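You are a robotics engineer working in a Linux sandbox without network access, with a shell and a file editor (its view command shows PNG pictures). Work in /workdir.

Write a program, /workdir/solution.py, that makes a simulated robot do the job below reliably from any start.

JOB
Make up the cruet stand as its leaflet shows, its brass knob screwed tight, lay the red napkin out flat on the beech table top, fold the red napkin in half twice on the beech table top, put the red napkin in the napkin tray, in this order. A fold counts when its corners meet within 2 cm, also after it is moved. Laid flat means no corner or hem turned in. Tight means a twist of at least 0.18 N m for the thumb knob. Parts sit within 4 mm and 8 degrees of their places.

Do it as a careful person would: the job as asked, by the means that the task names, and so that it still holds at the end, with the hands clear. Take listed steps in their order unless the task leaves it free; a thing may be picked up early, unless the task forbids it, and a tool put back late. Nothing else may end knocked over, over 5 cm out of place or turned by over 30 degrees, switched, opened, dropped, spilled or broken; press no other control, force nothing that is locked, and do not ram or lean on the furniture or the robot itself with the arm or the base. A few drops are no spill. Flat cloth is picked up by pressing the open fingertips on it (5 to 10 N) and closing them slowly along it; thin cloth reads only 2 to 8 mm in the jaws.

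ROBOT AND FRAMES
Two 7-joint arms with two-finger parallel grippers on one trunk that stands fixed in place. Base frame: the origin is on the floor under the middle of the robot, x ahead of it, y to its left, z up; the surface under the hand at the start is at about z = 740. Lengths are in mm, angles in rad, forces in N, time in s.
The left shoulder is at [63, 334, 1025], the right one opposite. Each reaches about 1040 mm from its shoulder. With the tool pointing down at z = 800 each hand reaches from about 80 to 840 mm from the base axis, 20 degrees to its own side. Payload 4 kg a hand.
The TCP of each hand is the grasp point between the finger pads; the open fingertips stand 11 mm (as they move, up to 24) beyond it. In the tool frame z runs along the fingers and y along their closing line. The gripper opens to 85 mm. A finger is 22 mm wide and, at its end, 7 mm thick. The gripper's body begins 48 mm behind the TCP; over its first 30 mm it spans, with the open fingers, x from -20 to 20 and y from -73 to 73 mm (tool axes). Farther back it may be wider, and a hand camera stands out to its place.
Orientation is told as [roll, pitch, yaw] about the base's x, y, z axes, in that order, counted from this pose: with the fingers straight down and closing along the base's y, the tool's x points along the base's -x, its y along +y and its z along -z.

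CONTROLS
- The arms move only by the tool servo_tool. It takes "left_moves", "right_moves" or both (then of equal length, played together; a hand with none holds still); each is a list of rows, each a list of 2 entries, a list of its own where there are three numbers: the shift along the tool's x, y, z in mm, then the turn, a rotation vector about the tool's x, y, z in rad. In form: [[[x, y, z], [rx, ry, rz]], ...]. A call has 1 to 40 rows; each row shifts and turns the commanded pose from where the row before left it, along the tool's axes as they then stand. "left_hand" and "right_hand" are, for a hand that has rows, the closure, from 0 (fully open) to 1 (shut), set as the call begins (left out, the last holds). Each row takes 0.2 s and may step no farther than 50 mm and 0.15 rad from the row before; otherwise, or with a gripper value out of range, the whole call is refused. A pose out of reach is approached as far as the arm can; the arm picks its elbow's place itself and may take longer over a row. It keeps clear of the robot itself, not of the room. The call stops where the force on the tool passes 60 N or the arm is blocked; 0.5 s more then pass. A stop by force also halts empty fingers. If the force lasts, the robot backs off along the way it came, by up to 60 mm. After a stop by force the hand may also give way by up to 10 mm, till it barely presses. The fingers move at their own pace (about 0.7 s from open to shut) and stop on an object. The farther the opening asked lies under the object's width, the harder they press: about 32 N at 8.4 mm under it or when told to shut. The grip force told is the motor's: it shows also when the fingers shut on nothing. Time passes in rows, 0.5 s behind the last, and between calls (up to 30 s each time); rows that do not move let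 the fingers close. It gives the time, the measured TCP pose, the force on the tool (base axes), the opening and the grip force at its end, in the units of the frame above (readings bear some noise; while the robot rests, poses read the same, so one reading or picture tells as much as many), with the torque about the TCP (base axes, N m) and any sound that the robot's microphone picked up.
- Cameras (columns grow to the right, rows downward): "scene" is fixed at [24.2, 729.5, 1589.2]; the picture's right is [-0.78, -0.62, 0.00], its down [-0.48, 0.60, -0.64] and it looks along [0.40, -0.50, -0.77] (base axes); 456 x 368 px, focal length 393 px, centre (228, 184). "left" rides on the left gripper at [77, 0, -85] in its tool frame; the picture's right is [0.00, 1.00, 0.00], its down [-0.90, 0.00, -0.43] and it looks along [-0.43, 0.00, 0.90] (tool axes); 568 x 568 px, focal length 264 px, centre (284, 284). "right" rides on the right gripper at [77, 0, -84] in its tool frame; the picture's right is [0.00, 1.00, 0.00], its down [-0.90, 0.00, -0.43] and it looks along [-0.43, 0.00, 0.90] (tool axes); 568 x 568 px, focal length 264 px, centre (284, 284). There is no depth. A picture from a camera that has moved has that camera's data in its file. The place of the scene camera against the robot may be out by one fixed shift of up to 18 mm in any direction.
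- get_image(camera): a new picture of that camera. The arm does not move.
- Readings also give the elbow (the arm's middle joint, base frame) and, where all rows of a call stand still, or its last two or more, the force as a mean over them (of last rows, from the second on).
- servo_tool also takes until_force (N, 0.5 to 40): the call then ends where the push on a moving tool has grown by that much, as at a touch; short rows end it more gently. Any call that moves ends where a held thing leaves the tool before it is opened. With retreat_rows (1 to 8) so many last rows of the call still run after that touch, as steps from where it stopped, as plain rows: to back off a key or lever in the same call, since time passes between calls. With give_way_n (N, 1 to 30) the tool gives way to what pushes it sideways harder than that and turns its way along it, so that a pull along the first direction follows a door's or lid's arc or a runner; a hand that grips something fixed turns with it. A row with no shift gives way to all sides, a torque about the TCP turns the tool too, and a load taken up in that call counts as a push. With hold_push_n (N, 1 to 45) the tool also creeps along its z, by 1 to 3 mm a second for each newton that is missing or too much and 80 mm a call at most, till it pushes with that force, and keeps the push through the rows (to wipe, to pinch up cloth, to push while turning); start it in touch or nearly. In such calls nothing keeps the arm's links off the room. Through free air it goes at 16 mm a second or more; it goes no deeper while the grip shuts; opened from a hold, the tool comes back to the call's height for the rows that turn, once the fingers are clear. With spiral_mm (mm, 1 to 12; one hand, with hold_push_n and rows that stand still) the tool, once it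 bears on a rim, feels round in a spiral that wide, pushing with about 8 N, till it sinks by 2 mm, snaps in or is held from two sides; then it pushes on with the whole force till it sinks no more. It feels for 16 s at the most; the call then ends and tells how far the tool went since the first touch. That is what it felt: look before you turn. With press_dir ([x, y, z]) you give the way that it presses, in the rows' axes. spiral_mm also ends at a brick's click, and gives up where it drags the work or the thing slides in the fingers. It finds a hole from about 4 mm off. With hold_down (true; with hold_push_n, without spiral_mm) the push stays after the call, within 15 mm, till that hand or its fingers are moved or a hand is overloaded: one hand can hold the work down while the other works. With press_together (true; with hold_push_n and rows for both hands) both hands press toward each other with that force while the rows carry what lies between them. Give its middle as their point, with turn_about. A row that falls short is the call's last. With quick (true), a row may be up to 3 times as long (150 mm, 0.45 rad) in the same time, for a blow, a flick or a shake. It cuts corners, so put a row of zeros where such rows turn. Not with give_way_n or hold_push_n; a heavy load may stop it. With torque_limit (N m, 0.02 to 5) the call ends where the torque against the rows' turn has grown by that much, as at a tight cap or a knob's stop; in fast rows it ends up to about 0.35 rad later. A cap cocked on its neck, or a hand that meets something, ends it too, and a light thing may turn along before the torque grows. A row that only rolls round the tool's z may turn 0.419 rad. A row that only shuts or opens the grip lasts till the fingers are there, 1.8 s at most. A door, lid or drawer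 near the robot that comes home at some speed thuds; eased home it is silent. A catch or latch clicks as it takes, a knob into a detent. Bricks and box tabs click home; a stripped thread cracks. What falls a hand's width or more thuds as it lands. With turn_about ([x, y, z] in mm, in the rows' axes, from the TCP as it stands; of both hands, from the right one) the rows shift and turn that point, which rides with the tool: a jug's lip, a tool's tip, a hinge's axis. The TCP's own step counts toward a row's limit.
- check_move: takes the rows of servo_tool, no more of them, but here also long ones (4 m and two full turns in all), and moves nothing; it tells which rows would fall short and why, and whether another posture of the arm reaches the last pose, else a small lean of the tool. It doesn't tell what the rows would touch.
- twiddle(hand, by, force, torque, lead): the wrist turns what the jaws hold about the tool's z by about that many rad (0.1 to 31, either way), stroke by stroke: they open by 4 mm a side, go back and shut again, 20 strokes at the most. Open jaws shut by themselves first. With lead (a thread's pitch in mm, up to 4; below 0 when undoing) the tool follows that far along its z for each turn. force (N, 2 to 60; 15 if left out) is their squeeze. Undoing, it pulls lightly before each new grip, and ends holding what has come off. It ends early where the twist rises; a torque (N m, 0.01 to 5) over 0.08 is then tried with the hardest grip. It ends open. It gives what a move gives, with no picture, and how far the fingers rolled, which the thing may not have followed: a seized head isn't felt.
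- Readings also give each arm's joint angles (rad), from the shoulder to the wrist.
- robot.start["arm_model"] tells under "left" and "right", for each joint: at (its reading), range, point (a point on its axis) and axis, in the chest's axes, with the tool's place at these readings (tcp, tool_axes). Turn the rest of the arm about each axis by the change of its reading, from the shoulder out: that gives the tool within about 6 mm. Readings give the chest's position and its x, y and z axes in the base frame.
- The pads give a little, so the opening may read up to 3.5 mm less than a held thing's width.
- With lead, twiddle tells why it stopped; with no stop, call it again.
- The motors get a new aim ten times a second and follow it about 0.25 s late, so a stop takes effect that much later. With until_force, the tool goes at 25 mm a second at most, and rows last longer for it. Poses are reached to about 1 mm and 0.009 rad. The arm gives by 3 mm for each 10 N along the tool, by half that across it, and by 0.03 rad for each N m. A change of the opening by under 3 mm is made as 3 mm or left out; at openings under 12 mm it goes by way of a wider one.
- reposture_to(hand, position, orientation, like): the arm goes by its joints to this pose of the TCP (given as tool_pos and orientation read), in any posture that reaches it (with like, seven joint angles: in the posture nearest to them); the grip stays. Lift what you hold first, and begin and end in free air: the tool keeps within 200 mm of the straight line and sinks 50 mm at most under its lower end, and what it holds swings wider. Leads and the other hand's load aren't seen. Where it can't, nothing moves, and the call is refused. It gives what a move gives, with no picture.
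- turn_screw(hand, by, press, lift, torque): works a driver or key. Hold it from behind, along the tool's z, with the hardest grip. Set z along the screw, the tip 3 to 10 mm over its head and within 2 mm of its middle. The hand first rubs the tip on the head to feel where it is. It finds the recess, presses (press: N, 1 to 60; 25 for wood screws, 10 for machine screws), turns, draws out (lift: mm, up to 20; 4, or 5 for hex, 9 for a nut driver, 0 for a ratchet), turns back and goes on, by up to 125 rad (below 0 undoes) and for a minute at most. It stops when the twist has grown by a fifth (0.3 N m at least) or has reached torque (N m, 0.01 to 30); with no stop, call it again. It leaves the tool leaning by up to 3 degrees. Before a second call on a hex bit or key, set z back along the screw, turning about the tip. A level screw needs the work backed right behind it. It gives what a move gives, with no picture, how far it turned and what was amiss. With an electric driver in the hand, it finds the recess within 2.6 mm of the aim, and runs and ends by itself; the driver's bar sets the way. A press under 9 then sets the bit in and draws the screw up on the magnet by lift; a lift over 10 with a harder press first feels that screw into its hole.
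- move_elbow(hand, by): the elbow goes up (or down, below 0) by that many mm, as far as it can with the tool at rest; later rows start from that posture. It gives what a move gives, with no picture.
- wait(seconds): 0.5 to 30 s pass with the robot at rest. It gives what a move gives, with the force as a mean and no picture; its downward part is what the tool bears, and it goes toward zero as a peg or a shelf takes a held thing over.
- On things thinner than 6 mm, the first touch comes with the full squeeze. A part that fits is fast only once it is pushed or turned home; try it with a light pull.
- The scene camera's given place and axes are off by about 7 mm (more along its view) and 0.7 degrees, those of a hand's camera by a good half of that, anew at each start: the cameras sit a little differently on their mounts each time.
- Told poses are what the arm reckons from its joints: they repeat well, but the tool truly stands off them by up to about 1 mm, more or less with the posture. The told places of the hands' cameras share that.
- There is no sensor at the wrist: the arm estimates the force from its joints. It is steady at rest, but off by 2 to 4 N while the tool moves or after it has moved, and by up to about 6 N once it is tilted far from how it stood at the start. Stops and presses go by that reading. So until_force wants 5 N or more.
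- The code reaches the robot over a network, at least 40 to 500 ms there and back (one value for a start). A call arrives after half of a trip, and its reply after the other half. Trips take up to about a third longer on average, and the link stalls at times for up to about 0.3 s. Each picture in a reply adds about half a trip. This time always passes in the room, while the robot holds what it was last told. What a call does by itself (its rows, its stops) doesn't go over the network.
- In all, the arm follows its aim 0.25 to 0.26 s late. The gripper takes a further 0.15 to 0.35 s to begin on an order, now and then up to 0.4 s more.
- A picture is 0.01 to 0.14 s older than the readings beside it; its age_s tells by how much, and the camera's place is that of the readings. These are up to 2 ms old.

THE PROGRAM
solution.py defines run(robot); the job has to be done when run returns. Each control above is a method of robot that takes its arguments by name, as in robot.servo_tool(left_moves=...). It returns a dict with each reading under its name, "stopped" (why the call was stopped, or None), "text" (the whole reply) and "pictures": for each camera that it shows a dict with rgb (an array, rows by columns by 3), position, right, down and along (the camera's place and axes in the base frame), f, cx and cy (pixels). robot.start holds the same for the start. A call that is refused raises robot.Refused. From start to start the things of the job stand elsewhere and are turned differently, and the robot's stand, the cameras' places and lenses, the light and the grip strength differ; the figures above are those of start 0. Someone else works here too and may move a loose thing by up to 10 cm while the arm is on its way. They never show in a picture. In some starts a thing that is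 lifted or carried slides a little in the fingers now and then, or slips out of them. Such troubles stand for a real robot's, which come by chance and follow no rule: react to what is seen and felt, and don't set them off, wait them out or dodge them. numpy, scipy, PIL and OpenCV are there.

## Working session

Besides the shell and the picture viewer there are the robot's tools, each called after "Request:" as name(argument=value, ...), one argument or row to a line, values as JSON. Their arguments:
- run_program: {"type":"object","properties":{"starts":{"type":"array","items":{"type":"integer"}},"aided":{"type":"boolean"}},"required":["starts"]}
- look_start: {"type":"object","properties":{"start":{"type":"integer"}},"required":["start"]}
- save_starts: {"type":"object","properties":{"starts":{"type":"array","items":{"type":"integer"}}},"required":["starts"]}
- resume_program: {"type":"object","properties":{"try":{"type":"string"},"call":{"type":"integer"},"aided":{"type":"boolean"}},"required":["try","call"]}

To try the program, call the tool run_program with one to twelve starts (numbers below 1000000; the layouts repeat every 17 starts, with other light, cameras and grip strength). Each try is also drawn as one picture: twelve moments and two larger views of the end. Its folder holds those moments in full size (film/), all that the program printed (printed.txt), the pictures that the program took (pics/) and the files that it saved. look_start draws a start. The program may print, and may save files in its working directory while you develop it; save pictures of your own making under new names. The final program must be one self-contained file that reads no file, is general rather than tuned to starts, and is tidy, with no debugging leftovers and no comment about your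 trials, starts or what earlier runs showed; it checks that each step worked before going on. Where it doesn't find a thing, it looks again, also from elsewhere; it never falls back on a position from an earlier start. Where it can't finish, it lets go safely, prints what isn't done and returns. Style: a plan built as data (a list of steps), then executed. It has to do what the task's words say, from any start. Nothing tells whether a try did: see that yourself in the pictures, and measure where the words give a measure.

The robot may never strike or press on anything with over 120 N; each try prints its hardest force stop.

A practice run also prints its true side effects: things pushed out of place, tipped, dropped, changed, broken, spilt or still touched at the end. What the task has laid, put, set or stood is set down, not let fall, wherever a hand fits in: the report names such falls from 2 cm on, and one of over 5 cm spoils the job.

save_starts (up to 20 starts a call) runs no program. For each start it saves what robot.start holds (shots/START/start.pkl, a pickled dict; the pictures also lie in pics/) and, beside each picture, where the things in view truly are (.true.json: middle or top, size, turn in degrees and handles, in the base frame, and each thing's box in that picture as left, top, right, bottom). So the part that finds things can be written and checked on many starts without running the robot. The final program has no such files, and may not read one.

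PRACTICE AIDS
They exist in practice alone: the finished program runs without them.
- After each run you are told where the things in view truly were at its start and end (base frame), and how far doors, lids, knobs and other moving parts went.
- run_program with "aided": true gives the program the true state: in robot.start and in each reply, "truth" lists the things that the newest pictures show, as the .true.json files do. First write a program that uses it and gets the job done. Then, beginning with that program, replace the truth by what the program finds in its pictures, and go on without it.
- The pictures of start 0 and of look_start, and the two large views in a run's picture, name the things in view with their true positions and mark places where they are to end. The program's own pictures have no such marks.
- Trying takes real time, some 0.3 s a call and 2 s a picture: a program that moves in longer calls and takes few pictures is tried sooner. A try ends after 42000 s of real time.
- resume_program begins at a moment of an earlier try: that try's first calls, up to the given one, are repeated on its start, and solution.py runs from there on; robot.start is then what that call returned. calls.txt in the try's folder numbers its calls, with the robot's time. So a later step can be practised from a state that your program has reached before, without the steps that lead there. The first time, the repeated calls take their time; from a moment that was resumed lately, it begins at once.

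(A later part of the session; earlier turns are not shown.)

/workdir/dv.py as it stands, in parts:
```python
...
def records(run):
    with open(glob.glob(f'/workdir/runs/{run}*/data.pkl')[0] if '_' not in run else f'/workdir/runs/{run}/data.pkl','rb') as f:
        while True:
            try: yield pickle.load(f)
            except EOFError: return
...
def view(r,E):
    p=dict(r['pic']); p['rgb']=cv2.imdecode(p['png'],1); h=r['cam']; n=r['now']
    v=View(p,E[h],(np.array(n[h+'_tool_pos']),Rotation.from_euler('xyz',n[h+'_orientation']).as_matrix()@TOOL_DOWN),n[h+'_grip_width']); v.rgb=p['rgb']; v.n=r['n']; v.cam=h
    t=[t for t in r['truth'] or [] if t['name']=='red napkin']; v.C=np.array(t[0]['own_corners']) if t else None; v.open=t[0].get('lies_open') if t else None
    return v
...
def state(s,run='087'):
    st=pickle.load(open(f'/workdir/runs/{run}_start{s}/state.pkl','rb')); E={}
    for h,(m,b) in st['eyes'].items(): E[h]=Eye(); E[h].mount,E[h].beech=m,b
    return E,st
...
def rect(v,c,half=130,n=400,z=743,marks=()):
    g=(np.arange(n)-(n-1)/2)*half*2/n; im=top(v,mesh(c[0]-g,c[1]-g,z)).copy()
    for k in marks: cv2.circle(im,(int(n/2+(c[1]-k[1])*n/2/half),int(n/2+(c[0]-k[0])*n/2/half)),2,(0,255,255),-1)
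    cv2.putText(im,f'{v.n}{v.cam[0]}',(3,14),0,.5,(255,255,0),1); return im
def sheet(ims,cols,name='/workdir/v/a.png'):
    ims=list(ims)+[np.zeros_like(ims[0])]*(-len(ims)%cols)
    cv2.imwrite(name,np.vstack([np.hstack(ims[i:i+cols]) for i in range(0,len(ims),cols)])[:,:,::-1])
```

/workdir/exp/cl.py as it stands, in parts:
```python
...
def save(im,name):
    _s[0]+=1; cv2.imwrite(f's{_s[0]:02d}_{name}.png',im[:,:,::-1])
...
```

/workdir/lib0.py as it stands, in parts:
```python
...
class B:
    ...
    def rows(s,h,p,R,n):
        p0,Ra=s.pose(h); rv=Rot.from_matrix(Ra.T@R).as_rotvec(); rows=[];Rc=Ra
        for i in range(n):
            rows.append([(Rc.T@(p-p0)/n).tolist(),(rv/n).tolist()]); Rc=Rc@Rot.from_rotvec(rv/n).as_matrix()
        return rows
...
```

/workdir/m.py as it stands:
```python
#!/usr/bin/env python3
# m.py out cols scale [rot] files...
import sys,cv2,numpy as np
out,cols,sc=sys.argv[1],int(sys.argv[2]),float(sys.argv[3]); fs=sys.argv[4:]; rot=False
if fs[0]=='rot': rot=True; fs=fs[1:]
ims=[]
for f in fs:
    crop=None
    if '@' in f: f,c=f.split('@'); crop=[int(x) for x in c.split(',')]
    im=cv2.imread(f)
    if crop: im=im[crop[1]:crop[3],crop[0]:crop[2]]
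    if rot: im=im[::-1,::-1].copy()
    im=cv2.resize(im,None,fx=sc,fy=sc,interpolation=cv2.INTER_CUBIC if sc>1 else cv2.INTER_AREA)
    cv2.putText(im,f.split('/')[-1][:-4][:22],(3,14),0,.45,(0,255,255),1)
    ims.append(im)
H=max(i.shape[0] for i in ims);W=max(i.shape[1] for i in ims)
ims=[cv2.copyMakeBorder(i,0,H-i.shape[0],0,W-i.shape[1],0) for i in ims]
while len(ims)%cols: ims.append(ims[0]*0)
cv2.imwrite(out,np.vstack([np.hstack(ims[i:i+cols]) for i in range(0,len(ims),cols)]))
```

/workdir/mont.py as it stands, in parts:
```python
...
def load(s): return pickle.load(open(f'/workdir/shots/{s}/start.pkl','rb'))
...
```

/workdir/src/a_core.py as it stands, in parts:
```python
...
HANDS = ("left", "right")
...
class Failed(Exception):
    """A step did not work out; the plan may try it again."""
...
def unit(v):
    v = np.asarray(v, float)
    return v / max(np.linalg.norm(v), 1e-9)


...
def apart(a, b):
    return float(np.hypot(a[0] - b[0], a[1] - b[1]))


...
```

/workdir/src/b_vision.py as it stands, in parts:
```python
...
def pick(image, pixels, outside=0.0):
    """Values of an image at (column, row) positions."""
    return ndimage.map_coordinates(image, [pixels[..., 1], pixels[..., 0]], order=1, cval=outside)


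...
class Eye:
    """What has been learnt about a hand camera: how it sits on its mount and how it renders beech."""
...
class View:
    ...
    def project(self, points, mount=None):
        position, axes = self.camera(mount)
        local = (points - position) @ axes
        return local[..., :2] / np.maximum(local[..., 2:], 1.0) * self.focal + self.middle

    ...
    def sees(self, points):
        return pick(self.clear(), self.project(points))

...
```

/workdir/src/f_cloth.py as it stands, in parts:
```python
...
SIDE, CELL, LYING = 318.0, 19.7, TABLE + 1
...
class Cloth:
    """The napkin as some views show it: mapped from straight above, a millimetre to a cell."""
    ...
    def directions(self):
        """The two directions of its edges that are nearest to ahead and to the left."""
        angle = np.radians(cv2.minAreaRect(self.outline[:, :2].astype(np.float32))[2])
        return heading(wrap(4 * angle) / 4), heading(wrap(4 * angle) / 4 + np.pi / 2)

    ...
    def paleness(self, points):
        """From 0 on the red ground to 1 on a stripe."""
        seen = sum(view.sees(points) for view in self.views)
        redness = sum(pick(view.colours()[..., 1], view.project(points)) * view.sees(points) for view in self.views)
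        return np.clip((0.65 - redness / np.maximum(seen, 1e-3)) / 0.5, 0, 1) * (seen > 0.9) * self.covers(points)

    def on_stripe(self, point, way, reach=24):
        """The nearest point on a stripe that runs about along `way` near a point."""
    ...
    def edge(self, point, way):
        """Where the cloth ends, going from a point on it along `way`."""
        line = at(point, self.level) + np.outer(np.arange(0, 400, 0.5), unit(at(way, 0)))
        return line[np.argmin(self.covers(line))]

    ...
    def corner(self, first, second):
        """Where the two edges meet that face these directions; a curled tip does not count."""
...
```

```bash
cd /workdir && R=runs/159_start78 && python3 m.py v/a.png 4 0.7 $R/s02_after.png $R/s03_packet.png $R/s04_pinched.png $R/s05_moved.png $R/s06_open.png $R/s07_after.png $R/s08_packet.png $R/s09_pinched.png $R/s10_moved.png $R/s11_open.png $R/s12_after.png $R/s13_packet.png
```

```text
(no output)
```

View /workdir/v/a.png

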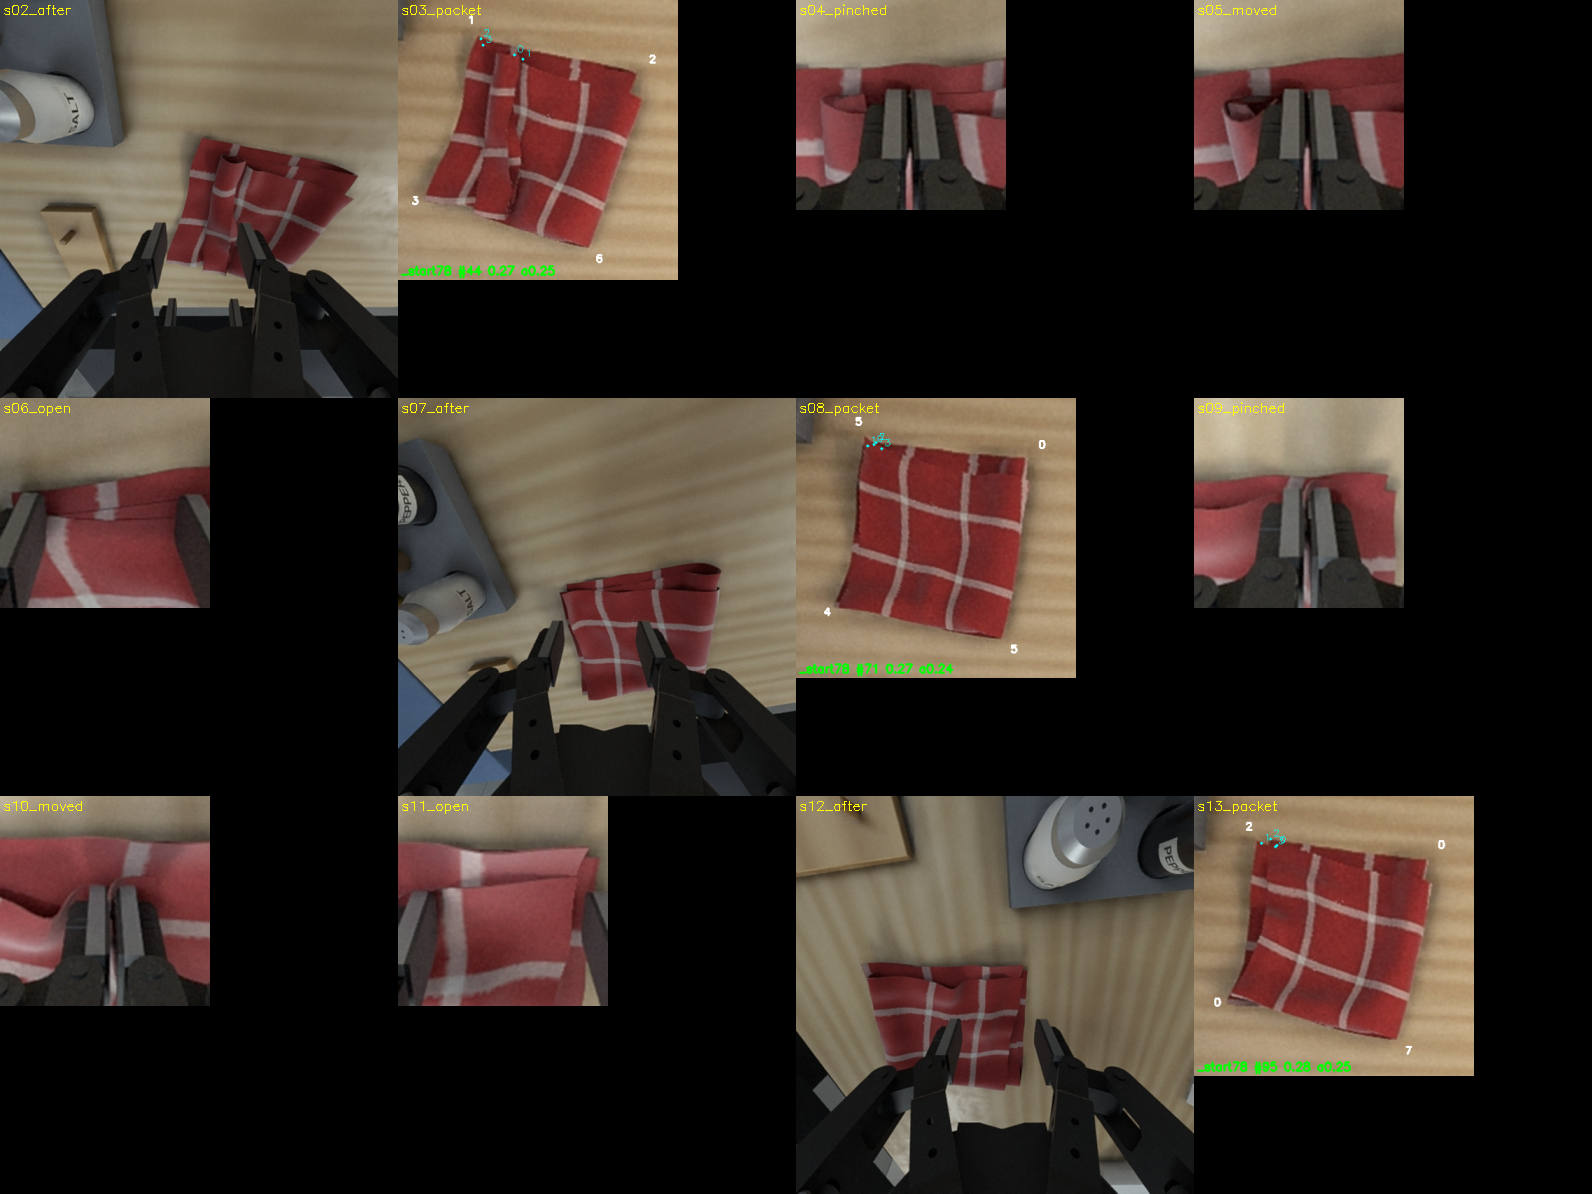

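```bash
cd /workdir && cat dv.py && sed -n 1,110p src/b_vision.py && cat src/d_place.py && ls runs/*/data.pkl | wc -l && du -sh runs && nproc
```

```text
"""offline: exec the sources, load the hand views of a run"""
import glob,pickle,cv2,numpy as np,re
exec(''.join(open(f).read() for f in sorted(glob.glob('/workdir/src/[a-y]_*.py'))))
def records(run):
    with open(glob.glob(f'/workdir/runs/{run}*/data.pkl')[0] if '_' not in run else f'/workdir/runs/{run}/data.pkl','rb') as f:
        while True:
            try: yield pickle.load(f)
            except EOFError: return
def eyes(s):
    E={}
    st=pickle.load(open(f'/workdir/shots/{s}/start.pkl','rb'))
    for h in HANDS:
        E[h]=Eye(); ax=Rotation.from_euler('xyz',st[h+'_orientation']).as_matrix()@TOOL_DOWN
        calibrate(E[h],[View(st['pictures'][h],E[h],(np.array(st[h+'_tool_pos']),ax),85)])
    return E
def view(r,E):
    p=dict(r['pic']); p['rgb']=cv2.imdecode(p['png'],1); h=r['cam']; n=r['now']
    v=View(p,E[h],(np.array(n[h+'_tool_pos']),Rotation.from_euler('xyz',n[h+'_orientation']).as_matrix()@TOOL_DOWN),n[h+'_grip_width']); v.rgb=p['rgb']; v.n=r['n']; v.cam=h
    t=[t for t in r['truth'] or [] if t['name']=='red napkin']; v.C=np.array(t[0]['own_corners']) if t else None; v.open=t[0].get('lies_open') if t else None
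    return v
def views(run,s=0):
    E=eyes(s); return [view(r,E) for r in records(run) if r['cam']!='scene']
def top(v,pts):
    px=v.project(pts).astype(np.float32); return cv2.remap(v.rgb,px[...,0],px[...,1],cv2.INTER_LINEAR)
def up(im): return np.ascontiguousarray(im[::-1,::-1])
def state(s,run='087'):
    st=pickle.load(open(f'/workdir/runs/{run}_start{s}/state.pkl','rb')); E={}
    for h,(m,b) in st['eyes'].items(): E[h]=Eye(); E[h].mount,E[h].beech=m,b
    return E,st
def rsurvey(s):
    E,st=state(s); return [view(r,E) for r in records(f'087_start{s}') if r['tag']=='rsurvey'],st
def selfcal(run,h='left'):
    E={k:Eye() for k in HANDS}; R=[r for r in records(run) if r['cam']==h]
    vs=[view(r,E) for r in R[:7]]; calibrate(E[h],vs[:4]); stand=find_stand(vs[:4]); stand=find_stand(vs[6:7])
    refine_mount(E[h],stand,vs[:4],[v for v in vs if fit_stand([v],stand)[1]>60])
    return {r['n']:view(r,E) for r in R}
def svs(run):
    d=glob.glob(f'/workdir/runs/{run}*')[0]; st=pickle.load(open(d+'/state.pkl','rb')); E={}
    for h,(m,b) in st['eyes'].items(): E[h]=Eye(); E[h].mount,E[h].beech=m,b
    out=[]
    for r in records(d.split('/')[-1]):
        if r['cam']!='scene': v=view(r,E); v.tag=r['tag']; out.append(v)
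    return out,st
def rect(v,c,half=130,n=400,z=743,marks=()):
    g=(np.arange(n)-(n-1)/2)*half*2/n; im=top(v,mesh(c[0]-g,c[1]-g,z)).copy()
    for k in marks: cv2.circle(im,(int(n/2+(c[1]-k[1])*n/2/half),int(n/2+(c[0]-k[0])*n/2/half)),2,(0,255,255),-1)
    cv2.putText(im,f'{v.n}{v.cam[0]}',(3,14),0,.5,(255,255,0),1); return im
def sheet(ims,cols,name='/workdir/v/a.png'):
    ims=list(ims)+[np.zeros_like(ims[0])]*(-len(ims)%cols)
    cv2.imwrite(name,np.vstack([np.hstack(ims[i:i+cols]) for i in range(0,len(ims),cols)])[:,:,::-1])


# ---------------------------------------------------------------- cameras

TABLE, TABLE_LENGTH = 740.0, 970.0
ENDLESS = 9.0

# Bounds on log brightness, log red/green and log green/blue, each counted from the beech top's.
TINTS = {
    "beech": ((-0.9, 0.6), (-0.07, 0.075), (-0.10, 0.11)),
    "blue": ((-1.0, 0.3), (-0.50, -0.25), (-0.65, -0.37)),
    "grey": ((-0.9, 0.1), (-0.23, -0.07), (-0.37, -0.15)),
    "white": ((-0.7, ENDLESS), (-0.22, -0.02), (-0.33, -0.09)),
    "steel": ((-0.7, ENDLESS), (-0.24, -0.04), (-0.36, -0.12)),
    "black": ((-ENDLESS, -0.5), (-0.35, 0.075), (-0.50, 0.12)),
    "yellow": ((-1.7, ENDLESS), (-0.04, 0.40), (0.25, ENDLESS)),
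    "green": ((-2.0, 0.2), (-ENDLESS, -0.12), (-0.08, 0.45)),
    "brown": ((-1.4, -0.2), (0.06, 0.30), (-0.08, 0.32)),
    "tray": ((-1.5, -0.05), (0.055, 0.26), (-0.06, 0.30)),
    "red": ((-ENDLESS, ENDLESS), (0.36, ENDLESS), (-0.50, -0.02)),
    "hole": ((-ENDLESS, -1.15), (-ENDLESS, ENDLESS), (-ENDLESS, ENDLESS)),
}
TINT_SOFTNESS = np.array([0.2, 0.03, 0.06])

# Edges of one open fingertip in the tool frame, each with its brighter side on the right.
FINGER_EDGES = (((11, 44.1, -26), (11, 44.1, 3)), ((11, 49.4, -6), (11, 49.4, -24)),
                ((7, 42.5, 9.2), (-7, 42.5, 9.2)), ((-10.5, 42.5, 1), (-10.5, 42.5, -16)))
MOUNT_SPREAD = np.array([4.0, 4.0, 7.0, 0.007, 0.007, 0.007])


def pick(image, pixels, outside=0.0):
    """Values of an image at (column, row) positions."""
    return ndimage.map_coordinates(image, [pixels[..., 1], pixels[..., 0]], order=1, cval=outside)


def mesh(xs, ys, z):
    return np.stack(np.broadcast_arrays(np.asarray(xs, float)[:, None], np.asarray(ys, float)[None], float(z)), -1)


def ring(count):
    angles = np.arange(count) * 2 * np.pi / count
    return np.stack([np.cos(angles), np.sin(angles), 0 * angles], 1)


def hand_boxes(opening):
    """The gripper as boxes (lowest corner, highest corner) in the tool frame."""
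    gap, tip = opening / 2, tip_reach(opening)
    finger = [((-11, gap, tip - 8), (11, gap + 7.5, tip)), ((-11, gap, tip - 30), (11, gap + 12, tip - 8)),
              ((-14, gap, tip - 48), (14, gap + 22, tip - 30))]
    mirrored = [((low[0], -high[1], low[2]), (high[0], -low[1], high[2])) for low, high in finger]
    wide = 62 + 0.13 * opening
    rest = [((-20, -wide + 14, -48), (20, -gap, tip - 48)), ((-20, gap, -48), (20, wide - 14, tip - 48)),
            ((-20, -wide, -78), (20, wide, -48)), ((-44, -wide, -110), (44, wide, -78)),
            ((-48, -48, -300), (48, 48, -110)), ((40, -26, -125), (100, 26, -70))]
    return np.array(finger + mirrored + rest, float)


def clearance(position, axes, opening, cloud):
    """The least distance between the gripper in this pose and a cloud of points."""
    boxes, local = hand_boxes(opening), (cloud - position) @ axes
    gaps = np.maximum(np.maximum(boxes[:, :1] - local, local - boxes[:, 1:]), 0)
    return float(np.linalg.norm(gaps, axis=2).min())


def droop(axes, opening):
    """How far the gripper's lowest corner hangs under the TCP."""
    return float(-(hand_boxes(opening) * axes[2]).min(1).sum(1).min())


class Eye:
    """What has been learnt about a hand camera: how it sits on its mount and how it renders beech."""

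    def __init__(self):
        self.mount = np.zeros(6)
        self.beech = None


class View:
    """One picture from a hand camera."""

    def __init__(self, picture, eye, tool, opening):
        self.eye, self.tool, self.opening = eye, tool, opening
        self.focal, self.middle = picture["f"], np.array([picture["cx"], picture["cy"]]) - 0.5
        axes = np.array([picture["right"], picture["down"], picture["along"]], float).T
        self.told = np.array(picture["position"], float), Rotation.from_matrix(axes).as_matrix()
        rgb = np.asarray(picture["rgb"], np.float32)
        self.light = np.log(rgb.mean(2) + 10)
        logs = np.log(cv2.GaussianBlur(rgb, (0, 0), 0.6) + 6)
        self.logs = np.dstack([logs.mean(2), logs[..., 0] - logs[..., 1], logs[..., 1] - logs[..., 2]])
        self.channels = np.array([self.light, 1.5 * self.logs[..., 1], self.logs[..., 2]])
        self.cache = {}

    def camera(self, mount=None):
        mount = self.eye.mount if mount is None else mount
        return self.told[0] + self.told[1] @ mount[:3], self.told[1] @ turn(mount[3:])

    def project(self, points, mount=None):
        position, axes = self.camera(mount)
        local = (points - position) @ axes
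        return local[..., :2] / np.maximum(local[..., 2:], 1.0) * self.focal + self.middle

    def from_tool(self, points):
        return self.tool[0] + np.asarray(points, float) @ self.tool[1].T

    def clear(self):
        """1 where the picture is not taken up by the gripper."""
        if "clear" not in self.cache:
            mask = self.cache["clear"] = np.ones(self.light.shape, np.float32)
            for low, high in hand_boxes(self.opening)[:-2]:
                corners = np.array(list(itertools.product(*zip(low - 1.5, high + 1.5))))


# ---------------------------------------------------------------- the workplace

CLEAR = ROD_TOP + 24
PARKED = {"left": np.array([400.0, 420.0, 1080.0]), "right": np.array([400.0, -420.0, 1080.0])}
EASY = {"left": down(0.6), "right": down(-0.6)}


class Workplace:
    """The robot at the table: looking, and crossing the table above all that stands on it."""

    def __init__(self, robot):
        self.body = Body(robot)
        self.eyes = {hand: Eye() for hand in HANDS}
        self.table = None

    def look(self, hand):
        picture = self.body.call("get_image", camera=hand)["pictures"][hand]
        return View(picture, self.eyes[hand], self.body.pose(hand), self.body.width(hand))

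    def travel(self, hand, position, axes, level=CLEAR + 14, opening=None, then=()):
        """Cross to above a position; an empty hand that gets stuck on the way is untangled at its home."""
        try:
            self.cross(hand, position, axes, level, opening, then)
        except OutOfReach:
            if opening is None:
                raise
            here = self.body.aim[hand][0]
            self.body.untangle(hand, at((here + PARKED[hand]) / 2, 1100), down(bearing(axes[:, 1]) - np.pi / 2))
            self.cross(hand, position, axes, level, opening, then)

    def cross(self, hand, position, axes, level, opening, then):
        """Rise to a level and cross to above a position; the hand turns only well back from the leaflet."""
        body = self.body
        here, start_axes = body.aim[hand]
        start, end = at(here, max(here[2], level)), at(position, max(position[2], level))

        def kept_back(point):
            limit = self.table.leaflet_foot - 40 + 0.37 * (point[2] - 900) if self.table else np.inf
            return np.r_[min(point[0], limit), point[1:]] if point[2] < 1040 else point

        for point, wanted, crossing in ((start, start_axes, False), (kept_back(start), start_axes, False),
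                                        (kept_back(end), axes, True), (end, axes, False)):
            if crossing or np.linalg.norm(point - body.aim[hand][0]) > 1:
                body.go(hand, point, body.leaning(hand, point, wanted, 0.985), unwind=crossing,
                        opening=opening if crossing else None, then=[(position, axes), *then])

    def view_from(self, hand, position, axes):
        self.travel(hand, position, axes, opening=FULL_OPENING)
        return self.look(hand)

    def lower(self, hand, position, axes, force=10):
        """Go down to a pose, feeling for things in the way."""
        for _ in range(3):
            before = self.body.pose(hand)[0]
            if not self.body.go(hand, position, axes, step=20, until_force=force):
                return
            if np.linalg.norm(self.body.pose(hand)[0] - before) < 6:
                break
        raise Failed(f"something is in the way of the {hand} hand")

    def withdraw(self, hand):
        """Raise an empty hand clear of the table, whatever posture it was left in."""
        position, axes = self.body.aim[hand]
        self.travel(hand, position, axes, CLEAR + 60, opening=self.body.width(hand))
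        self.travel(hand, position, EASY[hand], CLEAR + 60, opening=FULL_OPENING)

    def park(self, hand):
        self.travel(hand, PARKED[hand], EASY[hand], opening=FULL_OPENING)
191
4.1G	runs
2
```

```bash
cd /workdir && sed -n 1,261p src/a_core.py | grep -n "def \|^class \|^[A-Z_]* *=" ; sed -n '/^def down/,/^$/p;/^def tip_reach/,/^$/p' src/a_core.py; sed -n '/    def play/,/    def leaning/p' src/a_core.py
```

```text
11:HANDS = ("left", "right")
12:UP = np.array([0.0, 0.0, 1.0])
13:TOOL_DOWN = np.diag([-1.0, 1.0, -1.0])
14:STILL = [[0.0, 0.0, 0.0], [0.0, 0.0, 0.0]]
15:FULL_OPENING = 85.0
18:class Failed(Exception):
22:class OutOfReach(Failed):
28:def unit(v):
33:def turn(rotvec):
37:def rotvec_of(matrix):
41:def wrap(angle):
45:def heading(angle):
49:def bearing(v):
53:def at(xy, z):
57:def apart(a, b):
61:def down(yaw=0.0, lean=0.0, toward=None):
67:def tip_reach(opening):
74:class Arm:
77:    def __init__(self, model, chest):
86:    def forward(self, q):
96:    def follow(self, q, poses):
115:    def stretch(self, position, axes):
124:def glide(start, end, count, spin=0):
131:def rows_along(start, path):
137:def rows_needed(start, end, step, spin=0, swing=0.14):
145:class Body:
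148:    def __init__(self, robot):
157:    def pose(self, hand):
161:    def width(self, hand):
164:    def force(self, hand):
167:    def joints(self, hand):
170:    def call(self, control, **arguments):
178:    def play(self, paths, opening=None, **options):
203:    def reaches(self, hand, poses):
208:    def untangle(self, hand, position, axes):
214:    def foresee(self, hand, poses):
222:    def move(self, goals, step=45.0, swing=0.14, unwind=False, then=(), **options):
237:    def go(self, hand, position, axes=None, opening=None, **options):
241:    def shift(self, hand, by, **options):
244:    def jaws(self, hand, opening, rows=1, **options):
247:    def leaning(self, hand, position, axes, most=0.97):
254:    def settle(self, hand, position, axes, within=0.6):
def down(yaw=0.0, lean=0.0, toward=None):
    """Tool axes: fingers down, camera trailing behind heading `yaw`, tips leaning `toward` a heading."""
    toward = yaw if toward is None else toward
    return turn(np.cross(heading(toward), UP) * lean) @ turn(UP * yaw) @ TOOL_DOWN

def tip_reach(opening):
    """How far the fingertips stand beyond the TCP at this opening."""
    return float(np.interp(opening, [0, 20, 36, 50, 65, 85], [24.0, 23.8, 22.5, 20.5, 17.5, 11.0]))

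    def play(self, paths, opening=None, **options):
        """Lead the hands through these poses, one a row. Tells whether an awaited touch ended the move."""
        for hand, width in (opening or {}).items():
            options[hand + "_hand"] = float(np.clip(1 - width / FULL_OPENING, 0, 1))
        total = len(next(iter(paths.values())))
        for first in range(0, total, 40):
            moves = {}
            for hand, path in paths.items():
                moves[hand + "_moves"] = rows_along(self.aim[hand], path[first:first + 40])
                self.aim[hand] = path[first:first + 40][-1]
            reply = self.call("servo_tool", **moves, **options)
            stopped = reply["stopped"]
            for hand in paths:
                (p, r), (aim_p, aim_r) = self.pose(hand), self.aim[hand]
                miss = max(np.linalg.norm(p - aim_p), 100 * np.linalg.norm(rotvec_of(r.T @ aim_r)))
                if stopped or miss > 2.5:
                    self.aim[hand] = (p, r)
                if miss > 10 and not stopped and any(hand in key and "out of reach" in key for key in reply):
                    raise OutOfReach(f"the {hand} hand cannot reach {np.round(aim_p)}")
            if stopped and ("spiral_mm" in options or "until_force" in options and "changed by" in stopped):
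                return True
            if stopped and (self.heeds_losses or "left the tool" not in stopped):
                raise Failed(stopped)
        return False

    def reaches(self, hand, poses):
        """Ask the robot whether the hand gets through these poses from where it is."""
        reply = self.robot.check_move(**{hand + "_moves": rows_along(self.aim[hand], poses)})
        return "fall short" not in reply["text"]

    def untangle(self, hand, position, axes):
        """Bring an arm with a joint at its end into a pose by its joints, in a posture like its first."""
        self.call("reposture_to", hand=hand, position=position.tolist(), like=[*self.first_joints[hand][:6].tolist(), 0],
                  orientation=Rotation.from_matrix(axes @ TOOL_DOWN).as_euler("xyz").tolist())
        self.aim[hand] = self.pose(hand)

    def foresee(self, hand, poses):
        """Joint angles and worst miss if the hand went through these poses by the short way."""
        way, last = [], self.aim[hand]
        for pose in poses:
            way += glide(last, pose, rows_needed(last, pose, 80, swing=0.35))
            last = pose
        return self.arms[hand].follow(self.joints(hand), way)

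    def move(self, goals, step=45.0, swing=0.14, unwind=False, then=(), **options):
        """Move hands straight to {hand: (position, axes)}; with `unwind` the wrist may go the long way round."""
        goals = {h: (np.array(p, float), self.aim[h][1] if r is None else r) for h, (p, r) in goals.items()}
        spins = dict.fromkeys(goals, 0)
        if unwind:
            for hand, goal in goals.items():
                joints = np.array([self.foresee(hand, [goal, *then][:n + 1])[0] for n in range(len(then) + 1)])
                winding = joints[:, 6] + 0.85 * joints[:, 4]
                middle = (winding.max() + winding.min()) / 2
                if np.abs(joints[:, 6]).max() > 2.6 and abs(middle) > np.pi + 0.2:
                    arm = self.arms[hand]
                    spins[hand] = -int(np.sign(middle) * np.sign(arm.axes[6] @ arm.tool[:, 2]))
        count = max(rows_needed(self.aim[h], g, step, spins[h], swing) for h, g in goals.items())
        return self.play({h: glide(self.aim[h], g, count, spins[h]) for h, g in goals.items()}, **options)

    def go(self, hand, position, axes=None, opening=None, **options):
        opening = None if opening is None else {hand: opening}
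        return self.move({hand: (position, axes)}, opening=opening, **options)

    def shift(self, hand, by, **options):
        return self.go(hand, self.aim[hand][0] + np.array(by, float), **options)

    def jaws(self, hand, opening, rows=1, **options):
        return self.play({hand: [self.aim[hand]] * rows}, {hand: opening}, **options)

    def leaning(self, hand, position, axes, most=0.97):
```

```bash
cd /workdir && cat > ds.py <<'E'
"""collect views of strips and packets with both hands open -> ds/RUN.pkl"""
exec(open('/workdir/dv.py').read())
import os,sys
os.makedirs('ds',exist_ok=True)
def spread(C): return max(np.linalg.norm(p-q) for p in C for q in C)
def pairs(C): return min(max(np.linalg.norm(C[a]-C[b]),np.linalg.norm(C[c]-C[d])) for a,b,c,d in ((0,1,3,2),(0,3,1,2)))
for d in sorted(glob.glob('runs/1[2-9]*')+glob.glob('runs/2*')):
    run=d.split('/')[-1]
    if os.path.exists(f'ds/{run}.pkl') or not os.path.exists(d+'/state.pkl') or not os.path.exists(d+'/data.pkl'): continue
    st=pickle.load(open(d+'/state.pkl','rb')); out=[]
    for r in records(run):
        t=[t for t in r['truth'] or [] if t['name']=='red napkin']; h=r['cam']
        if h=='scene' or not t or 'own_corners' not in t[0]: continue
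        C=np.array(t[0]['own_corners'])
        if min(r['now'][k+'_grip_width'] for k in HANDS)<30 or C[:,2].max()>775: continue
        kind='packet' if spread(C)<60 and t[0]['lies_open']>0.22 else 'strip' if pairs(C)<45 and spread(C)>280 and t[0]['lies_open']>0.42 else None
        if kind: r['kind']=kind; r['run']=run; out.append(r)
    pickle.dump((st,out),open(f'ds/{run}.pkl','wb'))
E
python3 ds.py; cat >> dv.py <<'E'
def dataset(kind,pick=lambda r:True,pat='*'):
    for f in sorted(glob.glob(f'/workdir/ds/{pat}.pkl')):
        st,rs=pickle.load(open(f,'rb')); E={}
        for h,(m,b) in st['eyes'].items(): E[h]=Eye(); E[h].mount,E[h].beech=m,b
        for r in rs:
            if r['kind']==kind and pick(r):
                v=view(r,E); v.run=r['run']; v.tag=r['tag']; v.st=st; yield v
E
python3 - <<'E'
exec(open('/workdir/dv.py').read())
import collections
for kind in('strip','packet'):
    c=collections.Counter(); seen=set()
    for f in sorted(glob.glob('ds/*.pkl')):
        st,rs=pickle.load(open(f,'rb'))
        for r in rs:
            if r['kind']==kind:
                C=np.array([t for t in r['truth'] if t['name']=='red napkin'][0]['own_corners']); z=int(r['now'][r['cam']+'_tool_pos'][2]//50*50)
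                k=(tuple(np.round(C[:,:2].ravel()/4)),z,r['cam'])
                if k not in seen: c[r['cam'],z,r['tag']]+=1
                seen.add(k)
    print(kind,sorted(c.items()))
E
```

```text
strip [(('left', 750, ''), 7), (('left', 800, ''), 7), (('left', 800, 'strip'), 22), (('right', 800, ''), 9), (('right', 800, 'strip'), 22), (('right', 1000, ''), 34), (('right', 1050, ''), 1)]
packet [(('left', 750, ''), 13), (('left', 800, ''), 5), (('left', 800, 'packet'), 10), (('right', 750, ''), 10), (('right', 800, ''), 16), (('right', 800, 'packet'), 10), (('right', 900, 'packet_top'), 9), (('right', 900, 'tray_top'), 3), (('right', 950, ''), 5), (('right', 1000, ''), 34), (('right', 1050, ''), 5)]
```

```bash
cd /workdir && cat >> src/f_cloth.py <<'E'

    def top_corner(self, first, second):
        """The top layer's corner that faces two directions, reckoned from the nearest crossing of its stripes."""
        steps = np.arange(0, 115)
        patch = self.corner(first, second) - steps[:, None, None] * first - steps[:, None] * second
        pale = self.paleness(patch)
        arms = np.min([np.roll(ndimage.gaussian_filter(pale, np.roll([5, 2], axis)), shift, axis)
                       for axis in (0, 1) for shift in (-11, 11)], 0) - 0.0015 * np.add.outer(steps, steps)
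        if arms[20:95, 20:95].max() < 0.1:
            raise Failed("the top layer's corner does not lie flat")
        point = patch[20:95, 20:95].reshape(-1, 3)[arms[20:95, 20:95].argmax()]
        for way in (first, second):
            point = (self.on_stripe(point + 13 * way, way, 9) + self.on_stripe(point - 13 * way, way, 9)) / 2
        return point + 2 * CELL * sum(unit(self.on_stripe(point + 22 * way, way, 12) - self.on_stripe(point - 14 * way, way, 12))
                                      for way in (first, second))
E
cat > e1.py <<'E'
exec(open('/workdir/dv.py').read())
I=lambda v:np.round(v).astype(int).tolist()
ims=[]; seen=set(); rows=[]
for v in dataset('strip',lambda r:r['now'][r['cam']+'_tool_pos'][2]>990):
    k=tuple(np.round(v.C[:,:2].ravel()/3))
    if k in seen: continue
    seen.add(k); cl=Cloth([v],v.C.mean(0)-[80,0,0],260,LYING+3); a,l=cl.directions(); C=v.C
    o=np.argsort(-C[:,1]); A,B=C[sorted(o[:2],key=lambda i:C[i][2])]; D,Cc=C[sorted(o[2:],key=lambda i:C[i][2])]
    F=np.array([a,l]); M=[]
    try:
        s=f'{v.run[:3]}_{v.run[9:]:3}{v.n:4d}'
        for sg,lo,hi in ((1,A,B),(-1,D,Cc)):
            t=cl.top_corner(a,sg*l); S=cl.corner(a,sg*l); E=cl.corner(-a,sg*l); M+=[t]
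            w=apart(t-sg*39*l,cl.edge(t-sg*39*l-60*a,-a))
            s+=f' | top-low{str(I(F@(hi-lo))):10} z{hi[2]-740:2.0f} err{str(I(F@(t-hi))):9} sil-top{str(I(F@(S-t))):9} w{w:.0f}'
            rows.append([*(F@(hi-lo)),*(F@(S-t)),w,apart(t,E),sg,*(F@(t-E))])
        print(s)
    except Failed as e: print(v.run,v.n,e)
    ims.append(rect(v,cl.middle,180,300,744,M)[60:240])
sheet(ims,5); np.save('rows.npy',rows)
E
python3 e1.py
```

```text
125_4    55 | top-low[5, -2]    z23 err[9, 1]    sil-top[-3, 5]   w154 | top-low[-15, 4]   z28 err[20, -13] sil-top[-7, 9]   w156
128_4    53 | top-low[-20, -15] z 2 err[-38, 5]  sil-top[59, 13]  w92 | top-low[-6, 7]    z 5 err[-31, 0]  sil-top[37, -5]  w100
130_4    51 | top-low[3, -2]    z 1 err[-55, -10] sil-top[57, 14]  w88 | top-low[-5, 7]    z 2 err[17, -6]  sil-top[-10, 5]  w145
131_4    57 | top-low[-1, -4]   z 2 err[-51, -11] sil-top[56, 15]  w91 | top-low[-2, 7]    z 5 err[14, -8]  sil-top[-12, 3]  w148
142_4    64 | top-low[15, -11]  z 3 err[-6, 17]  sil-top[8, -2]   w149 | top-low[3, 18]    z 3 err[16, -2]  sil-top[-15, -15] w157
143_68  548 | top-low[-5, -1]   z 2 err[-51, -13] sil-top[54, 13]  w91 | top-low[-4, 3]    z 2 err[13, -8]  sil-top[-8, 8]   w154
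143_69  417 | top-low[-2, -7]   z 4 err[3, 0]    sil-top[-1, 4]   w149 | top-low[1, -5]    z 2 err[4, -6]   sil-top[-5, 5]   w159
143_70  800 | top-low[-10, 4]   z 3 err[6, -53]  sil-top[4, 49]   w144 | top-low[-8, -9]   z 7 err[16, 7]   sil-top[-11, -9] w161
143_71  439 | top-low[-4, -3]   z 5 err[8, 0]    sil-top[-1, 3]   w150 | top-low[-5, -1]   z 1 err[14, -8]  sil-top[-6, 9]   w152
143_72  562 | top-low[8, -4]    z 2 err[0, 8]    sil-top[3, -2]   w154 | top-low[-12, -2]  z 1 err[12, 4]   sil-top[1, -3]   w158
143_72  774 | top-low[-6, -23]  z 2 err[13, 20]  sil-top[-3, 5]   w157 | top-low[3, -9]    z 6 err[-5, -5]  sil-top[10, 0]   w138
143_74  462 | top-low[-3, -25]  z 8 err[-41, 14] sil-top[44, 12]  w102 | top-low[13, -24]  z 4 err[4, 4]    sil-top[-2, 0]   w143
143_74  714 | top-low[-1, -32]  z 1 err[-44, 20] sil-top[44, 13]  w108 | top-low[-16, -6]  z 1 err[22, 4]   sil-top[-6, 2]   w162
143_74  754 | top-low[5, -32]   z 1 err[-43, 4]  sil-top[29, 33]  w60 | top-low[11, 0]    z 2 err[6, -8]   sil-top[-8, 9]   w157
143_75  519 | top-low[-6, 1]    z 5 err[-48, -12] sil-top[55, 10]  w91 | top-low[-5, -8]   z 1 err[15, 0]   sil-top[-8, 3]   w152
143_75  704 | top-low[-22, -13] z18 err[29, 43]  sil-top[7, -21]  w131 | top-low[32, -26]  z 7 err[-1, -2]  sil-top[-1, 2]   w156
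143_75  741 | top-low[-29, -2]  z15 err[19, -39] sil-top[12, 48]  w132 | top-low[33, -15]  z 8 err[-1, -1]  sil-top[-5, -5]  w154
143_79  458 | top-low[6, 2]     z 6 err[0, 7]    sil-top[3, -5]   w155 | top-low[11, 16]   z10 err[4, -7]   sil-top[1, -10]  w144
157_69   17 | top-low[-6, -2]   z 5 err[-52, -14] sil-top[56, 15]  w94 | top-low[-14, -5]  z 1 err[18, -1]  sil-top[-6, 4]   w158
157_69   53 | top-low[-8, -6]   z 4 err[4, -1]   sil-top[3, 4]    w148 | top-low[-11, -7]  z 1 err[14, 1]   sil-top[-6, 2]   w152
158_78  532 | top-low[1, 6]     z 6 err[-50, -4] sil-top[50, 7]   w89 | top-low[3, 10]    z 2 err[5, 1]    sil-top[-5, -12] w154
158_80  565 | top-low[-13, -11] z 1 err[17, 18]  sil-top[-4, -11] w156 | top-low[3, 15]    z 5 err[-50, 7]  sil-top[47, -26] w103
158_81  696 | top-low[5, -11]   z 8 err[-16, -31] sil-top[20, 40]  w137 | top-low[-6, 30]   z17 err[26, -14] sil-top[-21, -16] w153
158_83  495 | top-low[7, -8]    z 1 err[-1, 10]  sil-top[1, -3]   w150 | top-low[0, 17]    z 4 err[-41, -10] sil-top[44, -4]  w97
158_83  527 | top-low[8, -7]    z 1 err[-63, -4] sil-top[60, 12]  w85 | top-low[7, 15]    z16 err[13, -10] sil-top[-10, -2] w162
158_83  667 | top-low[0, 2]     z 5 err[-39, -2] sil-top[38, -1]  w102 | top-low[-1, -9]   z 1 err[10, 10]  sil-top[-9, -10] w148
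158_83  699 | top-low[2, 3]     z 5 err[-42, -4] sil-top[41, 0]   w99 | top-low[-2, -3]   z 5 err[9, 57]   sil-top[0, -57]  w152
158_83  738 | top-low[-3, -5]   z 1 err[15, 15]  sil-top[-12, -16] w148 | top-low[-1, 1]    z 2 err[-49, 7]  sil-top[53, -8]  w90
158_84  444 | top-low[-7, 1]    z 1 err[0, 2]    sil-top[2, 2]    w153 | top-low[0, 6]     z 3 err[-2, -7]  sil-top[-1, 1]   w153
158_85  449 | top-low[-1, -4]   z 3 err[5, 1]    sil-top[-5, 6]   w150 | top-low[-2, -5]   z 1 err[7, -1]   sil-top[-6, 7]   w140
158_86  739 | top-low[-2, 6]    z 3 err[8, 13]   sil-top[-6, -6]  w152 | top-low[5, 14]    z 3 err[6, -1]   sil-top[-5, -14] w152
158_88  578 | top-low[-2, 4]    z 3 err[-11, -52] sil-top[13, 52]  w140 | top-low[-5, -10]  z 4 err[11, 11]  sil-top[-6, -9]  w152
158_90  465 | top-low[8, -8]    z 1 err[-59, -8] sil-top[56, 10]  w88 | top-low[-41, -17] z 5 err[38, 69]  sil-top[3, -53]  w161
158_90  560 | top-low[10, -3]   z 2 err[-4, 5]   sil-top[4, -3]   w153 | top-low[1, -7]    z 7 err[5, 1]    sil-top[-2, 1]   w148
```

View /workdir/v/a.png

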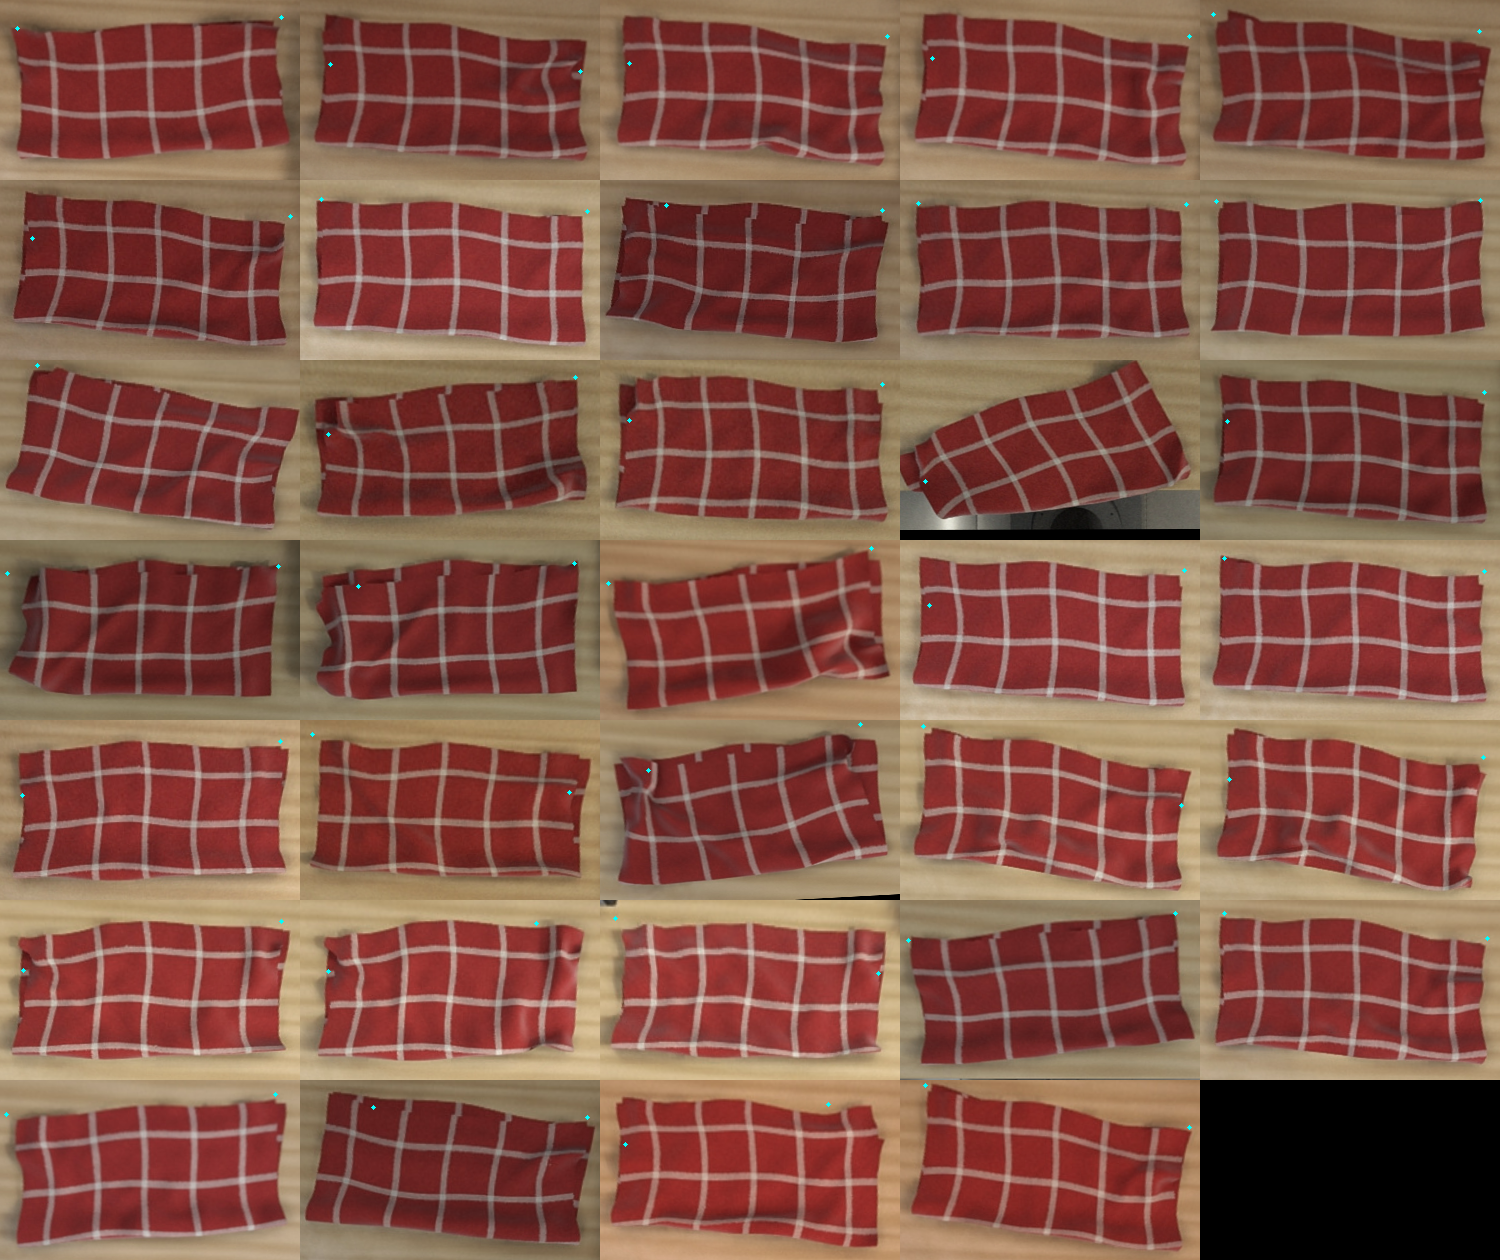

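```bash
cd /workdir && cat > e2.py <<'E'
exec(open('/workdir/dv.py').read())
import sys
ims=[]; seen=set()
for v in dataset('packet',lambda r:r['now'][r['cam']+'_tool_pos'][2]<950 and (r['cam']=='left' or 'top' in r['tag']),'15*'):
    k=(v.cam,*np.round(v.C[:,:2].ravel()/3))
    if k in seen or v.sees(v.C).min()<0.5: continue
    seen.add(k); c=v.C.mean(0); u=v.project(c); s=np.linalg.norm(v.project(c+[0,40,0])-u); n=300
    M=np.float32([[n/2/s,0,n/2-u[0]*n/2/s-50],[0,n/2/s,n/2-u[1]*n/2/s-50]]); im=cv2.warpAffine(v.rgb,M,(n,n),flags=cv2.INTER_CUBIC)
    for j,i in enumerate(np.argsort(v.C[:,2])):
        p=M@np.r_[v.project(v.C[i]),1]; cv2.circle(im,tuple(p.astype(int)),2,[(0,0,255),(0,255,255),(0,255,0),(255,255,0)][j],-1)
    cv2.putText(im,f'{v.run[:3]}_{v.run[9:]} {v.n}{v.cam[0]}',(3,14),0,.5,(0,0,0),1); ims.append(im)
sheet(ims[:25],5); print(len(ims))
E
python3 e2.py
```

```text
23
```

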